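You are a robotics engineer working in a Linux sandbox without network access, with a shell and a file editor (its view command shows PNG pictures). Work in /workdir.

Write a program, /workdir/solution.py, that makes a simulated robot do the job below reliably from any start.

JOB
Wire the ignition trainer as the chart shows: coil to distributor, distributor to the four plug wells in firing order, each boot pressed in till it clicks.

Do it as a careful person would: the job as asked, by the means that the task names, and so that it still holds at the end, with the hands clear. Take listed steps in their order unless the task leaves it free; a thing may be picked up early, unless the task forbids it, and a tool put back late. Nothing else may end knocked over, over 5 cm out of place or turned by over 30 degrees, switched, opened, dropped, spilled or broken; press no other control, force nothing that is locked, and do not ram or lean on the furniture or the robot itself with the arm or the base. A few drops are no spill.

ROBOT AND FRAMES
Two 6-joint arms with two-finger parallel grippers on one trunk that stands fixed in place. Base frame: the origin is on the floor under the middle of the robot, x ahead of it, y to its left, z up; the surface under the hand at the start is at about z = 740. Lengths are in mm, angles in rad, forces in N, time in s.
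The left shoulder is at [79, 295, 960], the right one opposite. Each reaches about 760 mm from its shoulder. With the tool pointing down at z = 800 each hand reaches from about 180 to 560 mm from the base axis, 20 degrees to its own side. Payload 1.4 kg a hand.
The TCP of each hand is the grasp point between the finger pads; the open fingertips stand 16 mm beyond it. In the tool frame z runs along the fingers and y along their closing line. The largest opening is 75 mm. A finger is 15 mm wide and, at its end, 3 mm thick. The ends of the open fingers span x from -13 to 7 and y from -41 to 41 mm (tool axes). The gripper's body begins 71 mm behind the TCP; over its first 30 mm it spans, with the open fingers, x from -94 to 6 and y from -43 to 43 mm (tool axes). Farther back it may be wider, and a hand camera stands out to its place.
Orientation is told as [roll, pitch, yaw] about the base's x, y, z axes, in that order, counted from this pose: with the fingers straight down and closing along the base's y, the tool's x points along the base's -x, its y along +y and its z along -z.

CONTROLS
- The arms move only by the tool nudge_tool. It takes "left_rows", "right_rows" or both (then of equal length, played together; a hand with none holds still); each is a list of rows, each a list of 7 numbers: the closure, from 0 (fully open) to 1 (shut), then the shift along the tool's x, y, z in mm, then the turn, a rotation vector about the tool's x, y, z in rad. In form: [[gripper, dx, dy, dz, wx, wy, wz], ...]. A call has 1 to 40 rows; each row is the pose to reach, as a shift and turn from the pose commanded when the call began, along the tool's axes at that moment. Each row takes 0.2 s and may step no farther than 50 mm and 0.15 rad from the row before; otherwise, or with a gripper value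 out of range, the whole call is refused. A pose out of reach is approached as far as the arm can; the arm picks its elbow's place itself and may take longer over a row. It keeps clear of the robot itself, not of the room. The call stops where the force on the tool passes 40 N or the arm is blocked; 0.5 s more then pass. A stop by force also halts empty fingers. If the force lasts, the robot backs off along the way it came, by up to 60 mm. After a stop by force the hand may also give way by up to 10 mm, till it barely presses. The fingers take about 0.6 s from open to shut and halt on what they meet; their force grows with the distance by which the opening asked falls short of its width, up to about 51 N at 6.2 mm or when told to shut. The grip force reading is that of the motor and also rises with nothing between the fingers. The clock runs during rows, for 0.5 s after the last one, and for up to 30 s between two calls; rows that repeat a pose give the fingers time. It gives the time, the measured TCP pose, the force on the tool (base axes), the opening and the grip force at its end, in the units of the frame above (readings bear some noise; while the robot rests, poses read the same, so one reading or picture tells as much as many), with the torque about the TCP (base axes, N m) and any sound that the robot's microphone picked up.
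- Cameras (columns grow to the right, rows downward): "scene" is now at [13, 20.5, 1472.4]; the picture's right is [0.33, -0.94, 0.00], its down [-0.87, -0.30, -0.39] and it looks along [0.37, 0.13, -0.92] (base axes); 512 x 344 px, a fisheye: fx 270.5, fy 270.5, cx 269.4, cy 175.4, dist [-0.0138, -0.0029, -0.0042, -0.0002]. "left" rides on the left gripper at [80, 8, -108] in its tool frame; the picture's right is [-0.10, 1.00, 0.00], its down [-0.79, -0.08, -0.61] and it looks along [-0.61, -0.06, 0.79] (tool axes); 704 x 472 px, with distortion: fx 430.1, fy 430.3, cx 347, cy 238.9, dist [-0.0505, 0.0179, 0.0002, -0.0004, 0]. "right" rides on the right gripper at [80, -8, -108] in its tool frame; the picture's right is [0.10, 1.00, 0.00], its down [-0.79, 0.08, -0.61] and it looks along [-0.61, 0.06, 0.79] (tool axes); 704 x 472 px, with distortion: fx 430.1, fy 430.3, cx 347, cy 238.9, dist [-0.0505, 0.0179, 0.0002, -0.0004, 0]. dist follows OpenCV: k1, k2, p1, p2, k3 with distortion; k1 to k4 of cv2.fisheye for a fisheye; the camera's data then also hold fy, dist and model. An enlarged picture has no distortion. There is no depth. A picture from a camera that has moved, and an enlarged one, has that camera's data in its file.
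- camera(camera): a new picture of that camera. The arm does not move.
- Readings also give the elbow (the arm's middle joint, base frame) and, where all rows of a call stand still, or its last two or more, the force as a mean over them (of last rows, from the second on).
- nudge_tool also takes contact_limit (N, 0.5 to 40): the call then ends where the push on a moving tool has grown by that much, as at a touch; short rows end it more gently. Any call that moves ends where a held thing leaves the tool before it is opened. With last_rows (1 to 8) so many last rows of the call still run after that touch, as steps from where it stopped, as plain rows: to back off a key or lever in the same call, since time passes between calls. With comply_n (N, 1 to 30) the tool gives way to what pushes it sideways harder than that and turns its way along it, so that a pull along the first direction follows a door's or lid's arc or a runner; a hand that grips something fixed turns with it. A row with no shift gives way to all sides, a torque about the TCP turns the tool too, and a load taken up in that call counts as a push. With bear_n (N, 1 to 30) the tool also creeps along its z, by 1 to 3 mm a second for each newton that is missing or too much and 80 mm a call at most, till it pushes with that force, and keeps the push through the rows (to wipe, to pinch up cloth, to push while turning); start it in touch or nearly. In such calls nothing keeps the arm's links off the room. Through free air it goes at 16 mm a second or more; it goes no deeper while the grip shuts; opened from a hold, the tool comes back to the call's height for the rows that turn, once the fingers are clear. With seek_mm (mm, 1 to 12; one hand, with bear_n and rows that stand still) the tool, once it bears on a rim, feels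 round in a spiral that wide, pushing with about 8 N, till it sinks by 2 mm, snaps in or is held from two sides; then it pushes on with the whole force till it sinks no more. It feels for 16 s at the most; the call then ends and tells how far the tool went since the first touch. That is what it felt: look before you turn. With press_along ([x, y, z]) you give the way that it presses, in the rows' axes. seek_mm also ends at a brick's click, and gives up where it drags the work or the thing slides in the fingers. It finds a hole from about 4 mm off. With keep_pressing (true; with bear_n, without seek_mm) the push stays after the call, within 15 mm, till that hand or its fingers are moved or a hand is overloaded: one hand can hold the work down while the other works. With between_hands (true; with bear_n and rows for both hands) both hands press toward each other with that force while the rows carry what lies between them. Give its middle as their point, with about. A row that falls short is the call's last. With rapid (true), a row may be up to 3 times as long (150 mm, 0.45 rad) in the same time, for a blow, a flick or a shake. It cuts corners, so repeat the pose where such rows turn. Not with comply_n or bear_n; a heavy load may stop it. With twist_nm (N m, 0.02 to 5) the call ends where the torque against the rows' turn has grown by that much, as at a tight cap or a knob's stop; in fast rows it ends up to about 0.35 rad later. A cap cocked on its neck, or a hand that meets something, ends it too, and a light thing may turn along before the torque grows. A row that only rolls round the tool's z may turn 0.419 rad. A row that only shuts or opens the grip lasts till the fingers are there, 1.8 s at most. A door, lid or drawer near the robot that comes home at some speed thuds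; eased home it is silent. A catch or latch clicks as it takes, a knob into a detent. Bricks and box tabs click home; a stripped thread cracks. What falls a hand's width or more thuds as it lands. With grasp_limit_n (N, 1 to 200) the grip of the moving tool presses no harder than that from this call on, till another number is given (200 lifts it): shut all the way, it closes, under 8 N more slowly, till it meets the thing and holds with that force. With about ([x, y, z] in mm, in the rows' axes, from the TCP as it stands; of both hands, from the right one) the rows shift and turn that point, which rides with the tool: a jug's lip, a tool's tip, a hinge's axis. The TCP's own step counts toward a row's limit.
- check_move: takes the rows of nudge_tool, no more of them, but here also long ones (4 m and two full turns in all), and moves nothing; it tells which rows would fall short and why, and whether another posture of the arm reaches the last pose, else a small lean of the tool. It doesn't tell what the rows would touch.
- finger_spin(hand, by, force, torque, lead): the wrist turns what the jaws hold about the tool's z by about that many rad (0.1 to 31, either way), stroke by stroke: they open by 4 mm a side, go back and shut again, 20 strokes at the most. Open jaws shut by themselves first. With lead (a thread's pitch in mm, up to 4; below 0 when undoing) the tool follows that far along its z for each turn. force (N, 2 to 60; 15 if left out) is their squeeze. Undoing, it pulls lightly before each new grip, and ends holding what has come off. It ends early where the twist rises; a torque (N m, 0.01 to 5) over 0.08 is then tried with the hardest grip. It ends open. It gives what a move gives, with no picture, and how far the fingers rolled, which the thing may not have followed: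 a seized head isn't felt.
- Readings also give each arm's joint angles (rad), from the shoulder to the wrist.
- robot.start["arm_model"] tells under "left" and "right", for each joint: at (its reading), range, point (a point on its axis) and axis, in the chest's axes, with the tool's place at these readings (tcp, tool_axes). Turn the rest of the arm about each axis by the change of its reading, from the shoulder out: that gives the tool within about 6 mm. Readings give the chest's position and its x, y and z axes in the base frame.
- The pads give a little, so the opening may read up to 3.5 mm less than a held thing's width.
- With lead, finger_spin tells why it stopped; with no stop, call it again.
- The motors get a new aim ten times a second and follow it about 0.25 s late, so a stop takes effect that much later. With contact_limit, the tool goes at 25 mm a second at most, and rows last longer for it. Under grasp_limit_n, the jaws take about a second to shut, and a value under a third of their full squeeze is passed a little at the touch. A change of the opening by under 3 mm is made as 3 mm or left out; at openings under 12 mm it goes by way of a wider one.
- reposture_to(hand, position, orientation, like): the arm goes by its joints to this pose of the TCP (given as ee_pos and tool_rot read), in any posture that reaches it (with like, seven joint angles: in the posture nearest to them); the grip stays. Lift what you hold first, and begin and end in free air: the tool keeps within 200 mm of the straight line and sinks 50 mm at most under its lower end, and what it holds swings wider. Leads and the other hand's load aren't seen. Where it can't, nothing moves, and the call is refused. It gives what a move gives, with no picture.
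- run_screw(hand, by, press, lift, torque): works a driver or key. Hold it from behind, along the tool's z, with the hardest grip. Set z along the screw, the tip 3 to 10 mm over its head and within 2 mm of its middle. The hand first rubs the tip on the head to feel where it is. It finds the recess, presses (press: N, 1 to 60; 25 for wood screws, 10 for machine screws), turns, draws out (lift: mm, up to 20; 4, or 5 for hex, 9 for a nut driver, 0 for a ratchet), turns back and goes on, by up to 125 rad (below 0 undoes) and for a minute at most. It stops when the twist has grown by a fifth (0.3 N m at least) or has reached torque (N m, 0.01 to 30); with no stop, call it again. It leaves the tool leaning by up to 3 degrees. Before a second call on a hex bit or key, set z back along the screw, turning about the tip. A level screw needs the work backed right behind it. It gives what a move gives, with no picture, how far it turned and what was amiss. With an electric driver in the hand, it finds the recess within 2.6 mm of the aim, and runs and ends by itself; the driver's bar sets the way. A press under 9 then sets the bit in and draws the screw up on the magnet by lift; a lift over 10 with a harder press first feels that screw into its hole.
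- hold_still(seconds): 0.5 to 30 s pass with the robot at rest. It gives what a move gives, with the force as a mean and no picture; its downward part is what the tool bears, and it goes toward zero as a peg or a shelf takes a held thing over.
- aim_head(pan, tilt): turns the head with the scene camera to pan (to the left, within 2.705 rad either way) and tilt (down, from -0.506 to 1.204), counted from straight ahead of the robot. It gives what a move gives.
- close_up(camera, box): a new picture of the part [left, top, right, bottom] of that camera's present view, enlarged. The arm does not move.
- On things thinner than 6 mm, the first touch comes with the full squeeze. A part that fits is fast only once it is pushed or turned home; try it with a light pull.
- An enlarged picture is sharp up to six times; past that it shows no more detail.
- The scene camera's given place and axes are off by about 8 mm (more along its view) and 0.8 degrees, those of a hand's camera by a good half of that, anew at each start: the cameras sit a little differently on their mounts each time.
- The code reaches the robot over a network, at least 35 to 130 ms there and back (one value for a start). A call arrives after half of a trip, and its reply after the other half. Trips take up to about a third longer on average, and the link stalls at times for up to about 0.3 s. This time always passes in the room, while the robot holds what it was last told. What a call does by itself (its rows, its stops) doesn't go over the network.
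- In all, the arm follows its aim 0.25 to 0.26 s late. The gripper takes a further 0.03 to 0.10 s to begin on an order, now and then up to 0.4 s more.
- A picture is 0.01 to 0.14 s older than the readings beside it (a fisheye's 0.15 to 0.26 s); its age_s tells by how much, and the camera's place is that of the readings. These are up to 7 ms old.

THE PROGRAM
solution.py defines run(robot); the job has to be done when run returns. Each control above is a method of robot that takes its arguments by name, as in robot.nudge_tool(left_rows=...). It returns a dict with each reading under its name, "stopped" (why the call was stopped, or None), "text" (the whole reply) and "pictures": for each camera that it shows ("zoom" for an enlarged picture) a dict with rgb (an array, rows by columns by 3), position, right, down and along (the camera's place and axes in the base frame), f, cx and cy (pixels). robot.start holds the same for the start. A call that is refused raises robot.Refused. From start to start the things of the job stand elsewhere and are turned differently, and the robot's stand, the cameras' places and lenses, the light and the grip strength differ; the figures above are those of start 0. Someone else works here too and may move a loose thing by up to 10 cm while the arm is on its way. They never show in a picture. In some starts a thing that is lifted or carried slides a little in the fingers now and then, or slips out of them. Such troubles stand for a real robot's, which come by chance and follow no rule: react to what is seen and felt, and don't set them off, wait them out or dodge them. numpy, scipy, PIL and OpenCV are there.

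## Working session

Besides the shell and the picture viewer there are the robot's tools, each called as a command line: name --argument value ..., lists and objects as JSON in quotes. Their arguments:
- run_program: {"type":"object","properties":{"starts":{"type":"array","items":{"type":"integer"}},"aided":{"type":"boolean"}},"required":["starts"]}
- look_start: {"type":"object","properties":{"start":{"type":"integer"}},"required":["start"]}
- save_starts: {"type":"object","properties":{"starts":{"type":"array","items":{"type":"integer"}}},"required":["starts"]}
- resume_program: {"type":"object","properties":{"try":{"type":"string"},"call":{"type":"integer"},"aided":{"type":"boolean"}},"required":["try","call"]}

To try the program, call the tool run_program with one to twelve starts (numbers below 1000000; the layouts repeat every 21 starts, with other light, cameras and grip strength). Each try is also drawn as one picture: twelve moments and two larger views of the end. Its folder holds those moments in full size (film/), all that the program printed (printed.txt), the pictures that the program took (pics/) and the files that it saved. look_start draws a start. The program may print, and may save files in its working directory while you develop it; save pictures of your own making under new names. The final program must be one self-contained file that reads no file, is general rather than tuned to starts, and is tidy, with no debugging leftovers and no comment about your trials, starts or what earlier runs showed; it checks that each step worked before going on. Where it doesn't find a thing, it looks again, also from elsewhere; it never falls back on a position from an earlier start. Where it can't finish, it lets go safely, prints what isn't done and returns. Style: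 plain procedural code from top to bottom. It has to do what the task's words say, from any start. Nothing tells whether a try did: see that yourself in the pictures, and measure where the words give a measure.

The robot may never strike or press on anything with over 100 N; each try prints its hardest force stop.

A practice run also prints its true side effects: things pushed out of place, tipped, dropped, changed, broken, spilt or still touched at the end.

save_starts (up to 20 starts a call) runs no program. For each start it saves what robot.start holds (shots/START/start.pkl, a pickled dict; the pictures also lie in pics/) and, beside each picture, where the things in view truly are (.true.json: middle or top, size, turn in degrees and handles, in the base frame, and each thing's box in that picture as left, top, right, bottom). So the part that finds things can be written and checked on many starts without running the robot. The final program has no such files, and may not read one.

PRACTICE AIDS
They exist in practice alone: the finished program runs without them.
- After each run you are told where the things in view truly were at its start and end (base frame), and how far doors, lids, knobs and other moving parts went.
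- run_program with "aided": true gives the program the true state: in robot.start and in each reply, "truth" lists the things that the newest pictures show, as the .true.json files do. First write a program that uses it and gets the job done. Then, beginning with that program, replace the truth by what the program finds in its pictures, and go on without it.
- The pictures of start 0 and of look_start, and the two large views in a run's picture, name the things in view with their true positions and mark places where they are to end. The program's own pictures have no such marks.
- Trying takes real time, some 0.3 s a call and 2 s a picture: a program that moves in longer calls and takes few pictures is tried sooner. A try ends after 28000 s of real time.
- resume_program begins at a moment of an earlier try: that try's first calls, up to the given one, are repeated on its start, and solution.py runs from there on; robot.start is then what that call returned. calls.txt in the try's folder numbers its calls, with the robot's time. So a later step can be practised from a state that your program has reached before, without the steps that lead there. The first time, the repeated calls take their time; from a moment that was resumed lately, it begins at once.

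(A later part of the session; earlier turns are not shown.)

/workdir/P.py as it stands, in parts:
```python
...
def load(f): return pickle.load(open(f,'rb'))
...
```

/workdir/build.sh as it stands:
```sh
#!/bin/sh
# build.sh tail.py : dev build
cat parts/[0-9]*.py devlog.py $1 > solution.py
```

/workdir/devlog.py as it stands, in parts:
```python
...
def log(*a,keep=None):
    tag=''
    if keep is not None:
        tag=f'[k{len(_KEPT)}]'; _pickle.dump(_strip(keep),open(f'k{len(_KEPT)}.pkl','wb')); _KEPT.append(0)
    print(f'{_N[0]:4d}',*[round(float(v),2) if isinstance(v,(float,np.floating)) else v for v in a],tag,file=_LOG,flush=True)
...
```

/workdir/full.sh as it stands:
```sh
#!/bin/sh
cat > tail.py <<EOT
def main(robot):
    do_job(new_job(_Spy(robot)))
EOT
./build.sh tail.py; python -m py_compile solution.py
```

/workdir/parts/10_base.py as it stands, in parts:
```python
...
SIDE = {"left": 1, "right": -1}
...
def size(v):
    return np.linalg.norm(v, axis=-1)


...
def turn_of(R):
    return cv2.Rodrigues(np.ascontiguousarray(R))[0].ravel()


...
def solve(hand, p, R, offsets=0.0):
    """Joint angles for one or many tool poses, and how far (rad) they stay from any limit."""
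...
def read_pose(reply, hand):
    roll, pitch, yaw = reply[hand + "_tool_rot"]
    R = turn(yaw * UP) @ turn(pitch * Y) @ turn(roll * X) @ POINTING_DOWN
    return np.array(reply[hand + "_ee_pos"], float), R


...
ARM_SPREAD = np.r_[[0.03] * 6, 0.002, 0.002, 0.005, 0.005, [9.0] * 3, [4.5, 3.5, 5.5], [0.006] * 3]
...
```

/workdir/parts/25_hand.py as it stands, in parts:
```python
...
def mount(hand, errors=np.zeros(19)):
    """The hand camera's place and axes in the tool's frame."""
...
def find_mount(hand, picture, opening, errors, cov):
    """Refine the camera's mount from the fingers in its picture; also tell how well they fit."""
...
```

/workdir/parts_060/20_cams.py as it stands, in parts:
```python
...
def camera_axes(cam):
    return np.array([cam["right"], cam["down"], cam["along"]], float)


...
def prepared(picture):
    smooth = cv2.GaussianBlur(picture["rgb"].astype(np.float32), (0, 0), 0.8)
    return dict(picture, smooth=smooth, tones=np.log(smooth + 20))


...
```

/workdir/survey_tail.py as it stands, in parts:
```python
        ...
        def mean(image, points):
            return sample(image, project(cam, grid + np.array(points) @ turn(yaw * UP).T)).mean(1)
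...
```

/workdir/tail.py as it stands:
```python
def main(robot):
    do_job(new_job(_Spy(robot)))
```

```bash
cd /workdir && cat > a8.py <<'EOF'
from P import *
rows=[]
for f in sorted(glob.glob('shots/5*/start.pkl'))+['shots/1001/start.pkl']:
    n=int(f.split('/')[1])
    if n<1000: continue
    s=load(f); r=dict(n=n,chest=np.r_[s['chest position'],np.degrees(turn_of(np.array(s['chest axes'],float)))],scene=s['pictures']['scene'])
    r['bright']=s['pictures']['scene']['rgb'].reshape(-1,3).mean(0)
    for hand in SIDE:
        p,R=read_pose(s,hand); c=s['pictures'][hand]; pl,ax=mount(hand)
        told=np.r_[(np.array(c['position'])-p)@R-pl, np.degrees(turn_of((camera_axes(c)@R).T@ax))]
        pic=dict(prepared(c),hidden=np.zeros(c['rgb'].shape[:2],np.uint8))
        e,cov,fit=find_mount(hand,pic,s[hand+'_gripper_width'],np.zeros(19),np.diag(ARM_SPREAD**2))
        r[hand]=np.r_[told,e[13:16],np.degrees(e[16:]),fit,c['f'],c['cx'],c['cy'],c['rgb'].mean()]
        r[hand+'q']=np.abs(solve(hand,p,R)[0]-np.delete(s[hand+'_joint angles'],2)).max()
        if size(told[:3])>1.8 or size(told[3:])>.4 or fit<.85 or size(e[13:16])>10.5: print(n,hand,r[hand][:13])
    sc=r.pop('scene'); r['sc']=np.r_[sc['f'],sc['cx'],sc['cy'],sc['dist']]
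    rows.append(r)
for k in ('chest','bright','left','right','sc','leftq','rightq'):
    v=np.array([r[k] for r in rows]); print(k,'\n min',v.min(0),'\n max',v.max(0),'\n sd',v.std(0))
pickle.dump(rows,open('v/rows.pkl','wb'))
EOF
python a8.py
```

```text
5000 left [ 0.66  0.34  0.06 -0.11 -0.02 -0.02 -3.73 -0.81  7.    0.08  0.05  0.2   0.85]
5004 left [ 0.01 -0.97  0.01 -0.07 -0.07 -0.05 -4.29 -5.25 12.18  0.42  0.2  -0.08  0.87]
5004 right [-3.47 -0.25  5.18  0.01 -0.08 -0.09  9.79  0.39 -4.83 -0.19  0.4  -0.05  0.94]
5007 left [ 0.56  0.38  0.03 -0.04 -0.06 -0.03 -8.12 -3.84  5.83  0.09  0.49 -0.04  0.92]
5008 left [ 0.57  0.08  0.16 -0.07 -0.1   0.08  5.71  7.17  0.38 -0.18  0.16 -0.2   0.8 ]
5011 left [ 0.95 -0.3   0.28 -0.   -0.06 -0.14  6.6   2.26 -5.94  0.12  0.06 -0.16  0.84]
5013 right [ 1.98 -0.85  1.32 -0.01 -0.02 -0.04 -2.66  4.49 -4.38  0.14  0.01 -0.08  0.92]
5017 left [ 0.9   0.32  0.12 -0.18 -0.04 -0.03 -0.23  3.42 -1.75  0.3   0.28 -0.25  0.78]
5018 left [ 0.72 -0.3   0.04  0.03  0.02 -0.12  0.48 -4.65  1.83 -0.    0.21  0.14  0.84]
5019 left [-0.4   0.77  0.08  0.05  0.    0.    6.42  1.82 -1.96 -0.16  0.07  0.11  0.83]
5021 left [-0.26 -0.72  0.37 -0.08 -0.05 -0.06  6.19  3.46 -6.09  0.28  0.06 -0.07  0.78]
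5024 left [-0.02 -0.78  0.06  0.01 -0.03 -0.05  4.12 -3.95 -2.17  0.37  0.62 -0.11  0.83]
5024 right [  1.37  -0.08   0.06   0.09  -0.03   0.05   1.44  -2.62 -10.48   0.08  -0.16  -0.24   0.94]
5026 left [-0.77  0.14  0.16  0.04  0.    0.02  2.8   2.79 -4.77  0.07 -0.06  0.08  0.84]
5026 right [-0.5  -0.34 -0.52  0.09 -0.06 -0.    9.43 -1.11 -4.91 -0.62  0.45  0.    0.99]
5032 right [ 0.38  0.54 -0.19  0.05 -0.14  0.05  6.05  0.26 11.17 -0.14  0.02 -0.07  0.92]
5035 left [ 0.09 -1.15  0.18 -0.02 -0.05 -0.1  -3.45  0.3   6.14  0.01  0.25  0.07  0.85]
5036 left [ 0.75 -0.15  0.09  0.05 -0.02 -0.13  2.15  1.27 -0.31  0.11  0.42  0.05  0.8 ]
5036 right [ 0.57  0.61 -0.23 -0.02  0.   -0.08 -5.64  3.54  9.91 -0.24  0.21 -0.06  0.92]
5038 left [-0.57  0.44  0.08  0.05 -0.11  0.02  2.02 -1.01 -5.01 -0.27  0.21  0.4   0.81]
5039 left [ 0.18  0.84  0.4  -0.08 -0.01  0.    5.96  0.36 -0.73 -0.19  0.34  0.28  0.84]
5040 left [ 0.43 -0.07 -0.03 -0.03 -0.02  0.02 -1.47 -1.82  3.49  0.03  0.32  0.18  0.83]
5043 left [ 0.46 -0.1  -0.04 -0.03  0.03  0.06  4.59  0.17  3.2  -0.39 -0.03  0.2   0.81]
5044 left [-0.63 -0.33  0.25  0.04 -0.01  0.02 -7.62 -0.03 10.45  0.14  0.52 -0.04  0.86]
5046 left [  0.37   0.49   0.06  -0.01   0.04  -0.02 -10.23   4.65   6.6   -0.01   0.66   0.22   0.81]
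5050 left [ 0.01 -0.93 -0.05 -0.    0.01 -0.04 -4.37  0.56  6.62 -0.01  0.34 -0.11  0.83]
5051 right [ -0.19   1.03  -0.74   0.04  -0.05  -0.03 -10.73  -5.25   6.03  -0.07   0.28   0.1    0.9 ]
5052 left [ 0.11  0.99  0.07 -0.04 -0.07 -0.03 -2.49 -3.39  7.28 -0.08  0.04  0.27  0.83]
5052 right [-1.11  0.45 -0.46  0.02 -0.05  0.    1.49 -2.87 -3.7  -0.14  0.27  0.06  0.81]
5061 left [-0.23 -1.15  0.11 -0.13  0.02 -0.1   7.1  -1.35 -6.73 -0.01  0.39  0.09  0.84]
5061 right [ 0.77 -1.01 -0.51 -0.13  0.05 -0.07  1.95 -4.39  5.52  0.16  0.08 -0.24  0.83]
5063 left [ 0.56  0.93  0.57  0.05  0.03  0.04 -4.63 -0.29  6.36 -0.06  0.38  0.06  0.84]
5067 left [ 1.32 -0.23  0.73 -0.08  0.05 -0.11 -2.46 -4.65 -4.92 -0.19  0.35  0.21  0.84]
5068 left [-0.85  0.41  0.17  0.13  0.06 -0.03 -0.19 -1.75 11.54 -0.05  0.2   0.04  0.92]
5071 left [ 0.12  0.89  0.05  0.06 -0.17  0.02 -0.26  0.84  4.74  0.17 -0.11 -0.15  0.83]
5073 left [-0.69 -0.21  0.19  0.03 -0.05  0.03 -4.25 -1.84 13.   -0.02 -0.02  0.13  0.91]
5073 right [-0.1  -0.84 -0.26  0.15  0.    0.06 -1.2   1.42  0.35 -0.13  0.42 -0.13  0.83]
5074 left [ 0.95  0.15  0.29 -0.01 -0.07 -0.04 -5.03 -1.06 10.25  0.07  0.47  0.16  0.86]
5074 right [ 0.62  0.59 -0.42  0.01 -0.06 -0.01 -6.3   0.82  9.51 -0.15  0.15 -0.29  0.87]
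5076 left [-0.72 -0.58  0.16 -0.05  0.08 -0.11  5.25  2.62 -0.72 -0.17  0.21  0.24  0.85]
5078 left [ 0.    0.87  0.06  0.07 -0.05  0.05 -0.51 -1.99  5.19 -0.14 -0.01  0.15  0.8 ]
5080 left [-0.07 -0.87  0.25  0.05 -0.06 -0.11 -3.99 -3.95  6.85 -0.04 -0.09  0.26  0.83]
5083 left [-0.18  0.61  0.06 -0.05  0.03  0.02  1.58  2.01 -5.6  -0.31 -0.1   0.27  0.8 ]
5085 left [ 0.72 -0.35  0.2   0.03  0.04  0.03  1.26  4.38  1.97  0.21  0.12  0.02  0.84]
5086 left [ 0.57 -0.71  0.47  0.01  0.01 -0.08 -8.5  -4.12 10.37 -0.29 -0.13  0.24  0.9 ]
5095 left [-0.21  0.65  0.19  0.02 -0.07  0.    6.07  3.86 -7.07 -0.03  0.19 -0.04  0.83]
5096 left [ 0.96 -0.83  0.27 -0.03  0.02  0.01 -1.76 -2.67 14.81 -0.05  0.43  0.18  0.97]
1001 left [-4.98 -1.64  6.29 -0.15 -0.06  0.01  7.03  0.3  -7.3  -0.09 -0.22  0.09  0.94]
chest 
 min [ -0.3   -0.2  959.7    0.     0.    -0.02] 
 max [  0.2   0.2 960.2   0.    0.    0. ] 
 sd [0.12 0.1  0.11 0.   0.   0.01]
bright 
 min [90.4  82.33 82.7 ] 
 max [166.57 162.88 156.47] 
 sd [14.67 14.5  13.78]
left 
 min [ -4.98  -1.64  -0.31  -0.18  -0.17  -0.16 -10.23  -7.94  -7.3   -0.63  -0.3   -0.34   0.78 430.1  347.   238.9   95.06] 
 max [  1.32   1.09   6.29   0.13   0.13   0.11   7.19   7.17  14.81   0.65   0.69   0.5    0.98 430.1  347.   238.9  149.95] 
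 sd [ 0.75  0.61  0.64  0.06  0.06  0.06  3.89  2.74  5.08  0.22  0.21  0.18  0.05  0.    0.    0.   12.18]
right 
 min [ -3.47  -1.3   -0.86  -0.13  -0.14  -0.12 -10.73  -6.35 -10.48  -0.62  -0.42  -0.48   0.81 430.1  347.   238.9   61.54] 
 max [  1.98   1.31   5.18   0.18   0.13   0.13   9.79   5.27  11.17   0.58   0.58   0.36   1.   430.1  347.   238.9  155.08] 
 sd [ 0.8   0.7   0.61  0.06  0.06  0.06  3.58  2.39  4.7   0.25  0.2   0.17  0.04  0.    0.    0.   13.84]
sc 
 min [270.5  269.4  175.4   -0.01  -0.    -0.    -0.  ] 
 max [270.5  269.4  175.4   -0.01  -0.    -0.    -0.  ] 
 sd [0. 0. 0. 0. 0. 0. 0.]
leftq 
 min 0.0004884573227104116 
 max 0.0032440843035446143 
 sd 0.0005695927934518071
rightq 
 min 0.0004086011384800692 
 max 0.0032275987280765417 
 sd 0.0005392499583355841
```

```bash
cd /workdir && python - <<'EOF'
import pickle,numpy as np
rows=pickle.load(open('v/rows.pkl','rb'))
for key,f in (('scene',lambda r:r['bright'].mean()),('left',lambda r:r['left'][-1]),('right',lambda r:r['right'][-1]),('cast',lambda r:np.log(r['bright'][0]/r['bright'][2]))):
    s=sorted(rows,key=f); print(key,[(r['n'],r['n']%21,round(f(r),2)) for r in s[:3]+s[-3:]])
print([(n,n%21) for n in (5004,5013,5096,5086,5073,5046,5044,5051,5032,5024,5026,5074)])
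EOF
./full.sh
```

```text
scene [(5098, 16, np.float64(86.11)), (5084, 2, np.float64(89.09)), (5074, 13, np.float64(90.63)), (5037, 18, np.float64(146.56)), (5001, 3, np.float64(148.34)), (5066, 5, np.float64(159.21))]
left [(5048, 8, np.float64(95.06)), (5046, 6, np.float64(95.52)), (5028, 9, np.float64(96.81)), (5070, 9, np.float64(146.96)), (5095, 13, np.float64(147.62)), (5031, 12, np.float64(149.95))]
right [(5081, 20, np.float64(61.54)), (5096, 14, np.float64(95.2)), (5077, 16, np.float64(95.56)), (5083, 1, np.float64(151.26)), (5012, 14, np.float64(152.23)), (5038, 19, np.float64(155.08))]
cast [(5089, 7, np.float64(-0.06)), (5091, 9, np.float64(-0.06)), (5058, 18, np.float64(-0.05)), (5040, 0, np.float64(0.28)), (5094, 12, np.float64(0.31)), (5027, 8, np.float64(0.33))]
[(5004, 6), (5013, 15), (5096, 14), (5086, 4), (5073, 12), (5046, 6), (5044, 4), (5051, 11), (5032, 13), (5024, 5), (5026, 7), (5074, 13)]
```

run_program --starts '[5004,5013,5096,5086,5046,5051,5032]'

```text
start 5004: the program ran to its end; ended at 1021 s after 610 calls; force stops 0; side effects: none; picture: runs/074_start5004/film.png
truly, at the start (base frame, mm): blue coil lead middle [354.0, 230.0, 745.0]; short boot middle [324.0, 374.0, 749.0], turned 8.0 degrees; short boot middle [400.0, 90.0, 749.0], turned -156.0 degrees; shortest red lead middle [337.0, -164.0, 751.0]; short boot middle [377.0, -1.0, 749.0], turned 169.0 degrees; long boot middle [298.0, -338.0, 749.0], turned -14.0 degrees; short red lead middle [442.0, 38.0, 782.0]; short boot middle [400.0, 244.0, 749.0], turned -171.0 degrees; long boot middle [491.0, -177.0, 805.0], turned 9.0 degrees; long red lead middle [349.0, -67.0, 748.0]; short boot middle [318.0, 205.0, 749.0], turned -171.0 degrees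; long boot middle [381.0, -348.0, 749.0], turned 4.0 degrees; longest red lead middle [276.0, 58.0, 744.0]; short boot middle [261.0, 380.0, 749.0], turned 5.0 degrees; long boot middle [291.0, -275.0, 749.0], turned -178.0 degrees; wiring chart middle [718.0, -42.0, 873.0], turned -97.0 degrees
truly, at the end (base frame, mm): blue coil lead middle [507.0, 226.0, 934.0]; short boot middle [495.0, 277.0, 851.0], turned -25.0 degrees; short boot middle [496.0, 173.0, 857.0], turned -176.0 degrees; shortest red lead middle [494.0, 97.0, 922.0]; short boot middle [470.0, 149.0, 843.0], turned 155.0 degrees; long boot middle [495.0, 47.0, 812.0], turned 9.0 degrees; short red lead middle [496.0, 48.0, 940.0]; short boot middle [520.0, 148.0, 843.0], turned -144.0 degrees; long boot middle [495.0, -41.0, 812.0], turned 16.0 degrees; long red lead middle [525.0, 34.0, 940.0]; short boot middle [470.0, 198.0, 843.0], turned -32.0 degrees; long boot middle [495.0, -129.0, 812.0], turned 122.0 degrees; longest red lead middle [485.0, -5.0, 959.0]; long boot middle [495.0, -217.0, 812.0], turned 77.0 degrees; thermostat carton middle [325.0, 685.0, 754.0], turned -84.0 degrees; oil seal carton middle [425.0, 682.0, 749.0], turned -95.0 degrees
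All five leads are plugged in.

start 5013: the program ran to its end; ended at 974 s after 566 calls; force stops 0; side effects: none; picture: runs/074_start5013/film.png
truly, at the start (base frame, mm): blue coil lead middle [382.0, 250.0, 745.0]; short boot middle [370.0, 397.0, 749.0], turned 6.0 degrees; short boot middle [394.0, 103.0, 749.0], turned -176.0 degrees; shortest red lead middle [373.0, -185.0, 745.0]; short boot middle [385.0, -18.0, 749.0], turned -1.0 degrees; long boot middle [362.0, -363.0, 749.0], turned 176.0 degrees; short red lead middle [352.0, 106.0, 745.0]; short boot middle [354.0, 319.0, 749.0], turned -3.0 degrees; long boot middle [364.0, -116.0, 749.0], turned -175.0 degrees; long red lead middle [329.0, 1.0, 744.0]; short boot middle [321.0, 274.0, 749.0], turned 2.0 degrees; long boot middle [340.0, -281.0, 749.0], turned -179.0 degrees; longest red lead middle [276.0, -29.0, 744.0]; short boot middle [268.0, 293.0, 749.0], turned 102.0 degrees; long boot middle [285.0, -362.0, 749.0], turned 1.0 degrees
truly, at the end (base frame, mm): blue coil lead middle [511.0, 227.0, 933.0]; short boot middle [495.0, 278.0, 851.0], turned -37.0 degrees; short boot middle [496.0, 173.0, 857.0], turned -157.0 degrees; shortest red lead middle [492.0, 102.0, 923.0]; short boot middle [470.0, 149.0, 843.0], turned 4.0 degrees; long boot middle [495.0, 47.0, 812.0], turned -133.0 degrees; short red lead middle [495.0, 47.0, 938.0]; short boot middle [520.0, 148.0, 843.0], turned 2.0 degrees; long boot middle [495.0, -41.0, 812.0], turned -140.0 degrees; long red lead middle [510.0, 41.0, 947.0]; short boot middle [470.0, 198.0, 843.0], turned 56.0 degrees; long boot middle [495.0, -129.0, 812.0], turned -140.0 degrees; longest red lead middle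 [498.0, -4.0, 962.0]; short boot middle [520.0, 198.0, 843.0], turned -26.0 degrees; long boot middle [495.0, -217.0, 812.0], turned 79.0 degrees; thermostat carton middle [325.0, 685.0, 754.0], turned -84.0 degrees
All five leads are plugged in.

start 5096: the program ran to its end; ended at 923 s after 551 calls; force stops 1, the hardest at 40 N; side effects: none; picture: runs/074_start5096/film.png
truly, at the start (base frame, mm): blue coil lead middle [442.0, 176.0, 745.0]; short boot middle [462.0, 322.0, 749.0], turned -7.0 degrees; short boot middle [422.0, 29.0, 749.0], turned 172.0 degrees; shortest red lead middle [405.0, -303.0, 747.0]; short boot middle [416.0, -135.0, 749.0], turned -5.0 degrees; long boot middle [385.0, -480.0, 749.0], turned 176.0 degrees; short red lead middle [360.0, -109.0, 750.0]; short boot middle [388.0, 99.0, 749.0], turned -2.0 degrees; long boot middle [274.0, -311.0, 749.0], turned 152.0 degrees; long red lead middle [365.0, 35.0, 744.0]; short boot middle [372.0, 308.0, 749.0], turned 0.0 degrees; long boot middle [358.0, -248.0, 749.0], turned 178.0 degrees; longest red lead middle [321.0, -119.0, 744.0]; short boot middle [300.0, 203.0, 749.0], turned 172.0 degrees; long boot middle [342.0, -451.0, 749.0], turned 4.0 degrees
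truly, at the end (base frame, mm): blue coil lead middle [555.0, 127.0, 934.0]; short boot middle [546.0, 73.0, 857.0], turned 31.0 degrees; short boot middle [545.0, 178.0, 851.0], turned 141.0 degrees; shortest red lead middle [549.0, 3.0, 920.0]; short boot middle [520.0, 49.0, 843.0], turned 67.0 degrees; long boot middle [545.0, -53.0, 812.0], turned 157.0 degrees; short red lead middle [549.0, -50.0, 939.0]; short boot middle [570.0, 48.0, 843.0], turned 19.0 degrees; long boot middle [545.0, -141.0, 812.0], turned -148.0 degrees; long red lead middle [536.0, -70.0, 953.0]; short boot middle [520.0, 98.0, 843.0], turned -37.0 degrees; long boot middle [545.0, -229.0, 812.0], turned 132.0 degrees; longest red lead middle [533.0, -104.0, 958.0]; long boot middle [545.0, -317.0, 812.0], turned 94.0 degrees; thermostat carton middle [375.0, 585.0, 754.0], turned -84.0 degrees; brown kit box left front ear middle [345.0, 749.0, 741.0], turned to -0.0 degrees (shut 90.0, open 0.0)
truly, parts that move: brown kit box left front ear turns from 90 (shut) to 0 (open) degrees: -0 at the start, -0 to -0 on the way, -0 at the end
All five leads are plugged in.

start 5086: the program ran to its end; ended at 978 s after 563 calls; force stops 0; side effects: none; picture: runs/074_start5086/film.png
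truly, at the start (base frame, mm): blue coil lead middle [388.0, 171.0, 745.0]; short boot middle [390.0, 319.0, 749.0], turned 0.0 degrees; short boot middle [385.0, 24.0, 749.0], turned 178.0 degrees; shortest red lead middle [371.0, -234.0, 745.0]; short boot middle [387.0, -67.0, 749.0], turned -5.0 degrees; long boot middle [343.0, -410.0, 749.0], turned 169.0 degrees; short red lead middle [330.0, -63.0, 748.0]; short boot middle [362.0, 146.0, 749.0], turned 177.0 degrees; long boot middle [274.0, -279.0, 749.0], turned -26.0 degrees; long red lead middle [326.0, -14.0, 744.0]; short boot middle [339.0, 259.0, 749.0], turned 1.0 degrees; long boot middle [313.0, -296.0, 749.0], turned 177.0 degrees; longest red lead middle [281.0, 61.0, 744.0]; short boot middle [308.0, 383.0, 749.0], turned 132.0 degrees; long boot middle [252.0, -271.0, 749.0], turned 22.0 degrees
truly, at the end (base frame, mm): blue coil lead middle [505.0, 127.0, 934.0]; short boot middle [495.0, 177.0, 851.0], turned -34.0 degrees; short boot middle [496.0, 73.0, 857.0], turned -160.0 degrees; shortest red lead middle [498.0, 4.0, 921.0]; short boot middle [470.0, 49.0, 843.0], turned 11.0 degrees; long boot middle [495.0, -53.0, 812.0], turned -144.0 degrees; short red lead middle [499.0, -50.0, 939.0]; short boot middle [520.0, 48.0, 843.0], turned 10.0 degrees; long boot middle [495.0, -141.0, 812.0], turned -143.0 degrees; long red lead middle [491.0, -71.0, 953.0]; short boot middle [470.0, 98.0, 843.0], turned -35.0 degrees; long boot middle [495.0, -229.0, 812.0], turned 126.0 degrees; longest red lead middle [481.0, -104.0, 957.0]; long boot middle [495.0, -317.0, 812.0], turned 86.0 degrees; thermostat carton middle [325.0, 585.0, 754.0], turned -84.0 degrees; brown kit box left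 front ear middle [295.0, 749.0, 741.0], turned to -0.0 degrees (shut 90.0, open 0.0)
truly, parts that move: brown kit box left front ear turns from 90 (shut) to 0 (open) degrees: -0 at the start, -0 to -0 on the way, -0 at the end
Setback: the right hand has missed a boot.
All five leads are plugged in.

start 5046: the program ran to its end; ended at 1150 s after 643 calls; force stops 1, the hardest at 40 N; side effects: none; picture: runs/074_start5046/film.png
truly, at the start (base frame, mm): blue coil lead middle [354.0, 230.0, 745.0]; short boot middle [324.0, 374.0, 749.0], turned 8.0 degrees; short boot middle [400.0, 90.0, 749.0], turned -156.0 degrees; shortest red lead middle [337.0, -164.0, 751.0]; short boot middle [377.0, -1.0, 749.0], turned 169.0 degrees; long boot middle [298.0, -338.0, 749.0], turned -14.0 degrees; short red lead middle [442.0, 38.0, 782.0]; short boot middle [400.0, 244.0, 749.0], turned -171.0 degrees; long boot middle [491.0, -177.0, 805.0], turned 9.0 degrees; long red lead middle [349.0, -67.0, 748.0]; short boot middle [318.0, 205.0, 749.0], turned -171.0 degrees; long boot middle [381.0, -348.0, 749.0], turned 4.0 degrees; longest red lead middle [276.0, 58.0, 744.0]; short boot middle [261.0, 380.0, 749.0], turned 5.0 degrees; long boot middle [291.0, -275.0, 749.0], turned -178.0 degrees
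truly, at the end (base frame, mm): blue coil lead middle [507.0, 226.0, 934.0]; short boot middle [495.0, 277.0, 851.0], turned -24.0 degrees; short boot middle [496.0, 173.0, 857.0], turned -178.0 degrees; shortest red lead middle [492.0, 96.0, 922.0]; short boot middle [470.0, 149.0, 843.0], turned 159.0 degrees; long boot middle [495.0, 47.0, 812.0], turned 6.0 degrees; short red lead middle [493.0, 48.0, 939.0]; short boot middle [520.0, 148.0, 842.0], turned -120.0 degrees; long boot middle [495.0, -41.0, 812.0], turned -13.0 degrees; long red lead middle [488.0, 30.0, 953.0]; short boot middle [470.0, 198.0, 843.0], turned -43.0 degrees; long boot middle [495.0, -129.0, 812.0], turned 144.0 degrees; longest red lead middle [486.0, -6.0, 960.0]; long boot middle [495.0, -217.0, 812.0], turned 101.0 degrees; thermostat carton middle [325.0, 685.0, 754.0], turned -84.0 degrees; oil seal carton middle [425.0, 682.0, 749.0], turned -95.0 degrees
Setback: the left hand holds its boot badly.
Setback: the right hand has to take its boot anew.
Setback: the left hand holds its boot badly.
All five leads are plugged in.

start 5051: the program ran to its end; ended at 930 s after 551 calls; force stops 0; side effects: none; picture: runs/074_start5051/film.png
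truly, at the start (base frame, mm): blue coil lead middle [374.0, 151.0, 745.0]; short boot middle [376.0, 299.0, 749.0], turned 0.0 degrees; short boot middle [372.0, 4.0, 749.0], turned 179.0 degrees; shortest red lead middle [362.0, -229.0, 745.0]; short boot middle [369.0, -62.0, 749.0], turned -1.0 degrees; long boot middle [356.0, -407.0, 749.0], turned 178.0 degrees; short red lead middle [340.0, -79.0, 745.0]; short boot middle [334.0, 133.0, 749.0], turned 9.0 degrees; long boot middle [345.0, -302.0, 749.0], turned 7.0 degrees; long red lead middle [311.0, 26.0, 744.0]; short boot middle [323.0, 298.0, 749.0], turned -1.0 degrees; long boot middle [299.0, -257.0, 749.0], turned 177.0 degrees; longest red lead middle [244.0, -29.0, 744.0]; short boot middle [244.0, 293.0, 749.0], turned 100.0 degrees; long boot middle [245.0, -362.0, 749.0], turned 0.0 degrees
truly, at the end (base frame, mm): blue coil lead middle [506.0, 126.0, 934.0]; short boot middle [495.0, 178.0, 851.0], turned -37.0 degrees; short boot middle [496.0, 73.0, 857.0], turned -159.0 degrees; shortest red lead middle [491.0, 2.0, 924.0]; short boot middle [470.0, 49.0, 843.0], turned -7.0 degrees; long boot middle [495.0, -53.0, 812.0], turned -127.0 degrees; short red lead middle [496.0, -52.0, 937.0]; short boot middle [520.0, 48.0, 843.0], turned 25.0 degrees; long boot middle [495.0, -141.0, 812.0], turned -150.0 degrees; long red lead middle [486.0, -69.0, 953.0]; short boot middle [470.0, 98.0, 843.0], turned -30.0 degrees; long boot middle [495.0, -228.0, 812.0], turned 117.0 degrees; longest red lead middle [485.0, -105.0, 959.0]; long boot middle [495.0, -316.0, 812.0], turned 96.0 degrees; thermostat carton middle [325.0, 585.0, 754.0], turned -84.0 degrees; brown kit box left front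 ear middle [295.0, 749.0, 741.0], turned to -0.0 degrees (shut 90.0, open 0.0)
truly, parts that move: brown kit box left front ear turns from 90 (shut) to 0 (open) degrees: -0 at the start, -0 to -0 on the way, -0 at the end
All five leads are plugged in.

start 5032: the program ran to its end; ended at 932 s after 555 calls; force stops 0; side effects: none; picture: runs/074_start5032/film.png
truly, at the start (base frame, mm): blue coil lead middle [401.0, 202.0, 745.0]; short boot middle [412.0, 349.0, 749.0], turned -4.0 degrees; short boot middle [389.0, 55.0, 749.0], turned 175.0 degrees; shortest red lead middle [368.0, -246.0, 745.0]; short boot middle [380.0, -79.0, 749.0], turned -2.0 degrees; long boot middle [354.0, -423.0, 749.0], turned -6.0 degrees; short red lead middle [348.0, -79.0, 745.0]; short boot middle [353.0, 133.0, 749.0], turned 171.0 degrees; long boot middle [324.0, -301.0, 749.0], turned -8.0 degrees; long red lead middle [316.0, -11.0, 744.0]; short boot middle [336.0, 261.0, 749.0], turned -2.0 degrees; long boot middle [295.0, -293.0, 749.0], turned 175.0 degrees; longest red lead middle [266.0, -46.0, 744.0]; short boot middle [250.0, 276.0, 749.0], turned 83.0 degrees; long boot middle [283.0, -379.0, 749.0], turned 3.0 degrees; wiring chart middle [701.0, -130.0, 873.0], turned -94.0 degrees
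truly, at the end (base frame, mm): blue coil lead middle [507.0, 125.0, 934.0]; short boot middle [495.0, 73.0, 857.0], turned 34.0 degrees; short boot middle [496.0, 177.0, 851.0], turned 127.0 degrees; shortest red lead middle [495.0, 1.0, 923.0]; short boot middle [470.0, 49.0, 843.0], turned -9.0 degrees; long boot middle [495.0, -53.0, 812.0], turned -125.0 degrees; short red lead middle [493.0, -48.0, 936.0]; short boot middle [520.0, 48.0, 843.0], turned 27.0 degrees; long boot middle [495.0, -141.0, 812.0], turned -157.0 degrees; long red lead middle [486.0, -70.0, 953.0]; short boot middle [470.0, 97.0, 843.0], turned -35.0 degrees; long boot middle [495.0, -229.0, 812.0], turned 124.0 degrees; longest red lead middle [484.0, -106.0, 959.0]; long boot middle [495.0, -317.0, 812.0], turned 98.0 degrees; thermostat carton middle [325.0, 585.0, 754.0], turned -84.0 degrees; brown kit box left front ear middle [295.0, 749.0, 741.0], turned to -0.0 degrees (shut 90.0, open 0.0)
truly, parts that move: brown kit box left front ear turns from 90 (shut) to 0 (open) degrees: -0 at the start, -0 to -0 on the way, -0 at the end
All five leads are plugged in.
```

```bash
cd /workdir && cp -r parts parts_074 && cat final.py && wc -l parts/* && ls runs | tail -5
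```

```text
"""parts -> tidy final solution (argv[1], default solution.py)"""
import glob,re,sys,ast
src=''.join(open(f).read() for f in sorted(glob.glob('/workdir/parts/[0-9]*.py')))
out=[]
for l in src.split('\n'):
    if l.endswith('# dev') or re.match(r'\s*(log|checkpoint)\(',l): continue
    out.append(re.sub(r'; where\(.*\)$','',l))
src='\n'.join(out)
old='def do_job(job):\n    effort = dict.fromkeys(LEADS, 0)\n'
assert old in src
src=src.replace(old,'def run(robot):\n    job, effort = new_job(robot), dict.fromkeys(LEADS, 0)\n')
src=re.sub(r'\n{2,}(# -{20})',r'\n\n\n\1',src)
tree=ast.parse(src)
for w in ('log(','where(job','checkpoint','_N[','keep='):
    for l in src.split('\n'):
        if re.search(r'(?<![\w.])'+re.escape(w),l): print('LEFT',l)
for k,l in enumerate(src.split('\n'),1):
    if len(l)>120: print('LONG',k,len(l),l.strip()[:70])
names=[n.id for n in ast.walk(tree) if isinstance(n,ast.Name) and isinstance(n.ctx,ast.Load)]
for n in tree.body:
    if isinstance(n,(ast.FunctionDef,ast.ClassDef)) and n.name not in names and n.name!='run': print('UNUSED',n.name)
    if isinstance(n,ast.Assign):
        for t in ast.walk(n):
            if isinstance(t,ast.Name) and isinstance(t.ctx,ast.Store) and t.id not in names: print('UNUSED',t.id)
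    if isinstance(n,ast.FunctionDef):
        loads={m.id for m in ast.walk(n) if isinstance(m,ast.Name) and isinstance(m.ctx,ast.Load)}
        for m in ast.walk(n):
            if isinstance(m,ast.Name) and isinstance(m.ctx,ast.Store) and m.id not in loads and m.id!='_': print('unused local',n.name,m.id)
            if isinstance(m,ast.arg) and m.arg not in loads: print('unused arg',n.name,m.arg)
open(sys.argv[1] if len(sys.argv)>1 else '/workdir/solution.py','w').write(src); print(len(src.split('\n')),'lines')
   168 parts/10_base.py
   194 parts/20_cams.py
   100 parts/25_hand.py
   116 parts/30_trainer.py
   134 parts/35_boots.py
   313 parts/40_motion.py
    73 parts/50_setup.py
   176 parts/55_look.py
   311 parts/60_take.py
   250 parts/70_plug.py
   282 parts/80_job.py
  2117 total
074_start5032
074_start5046
074_start5051
074_start5086
074_start5096
```

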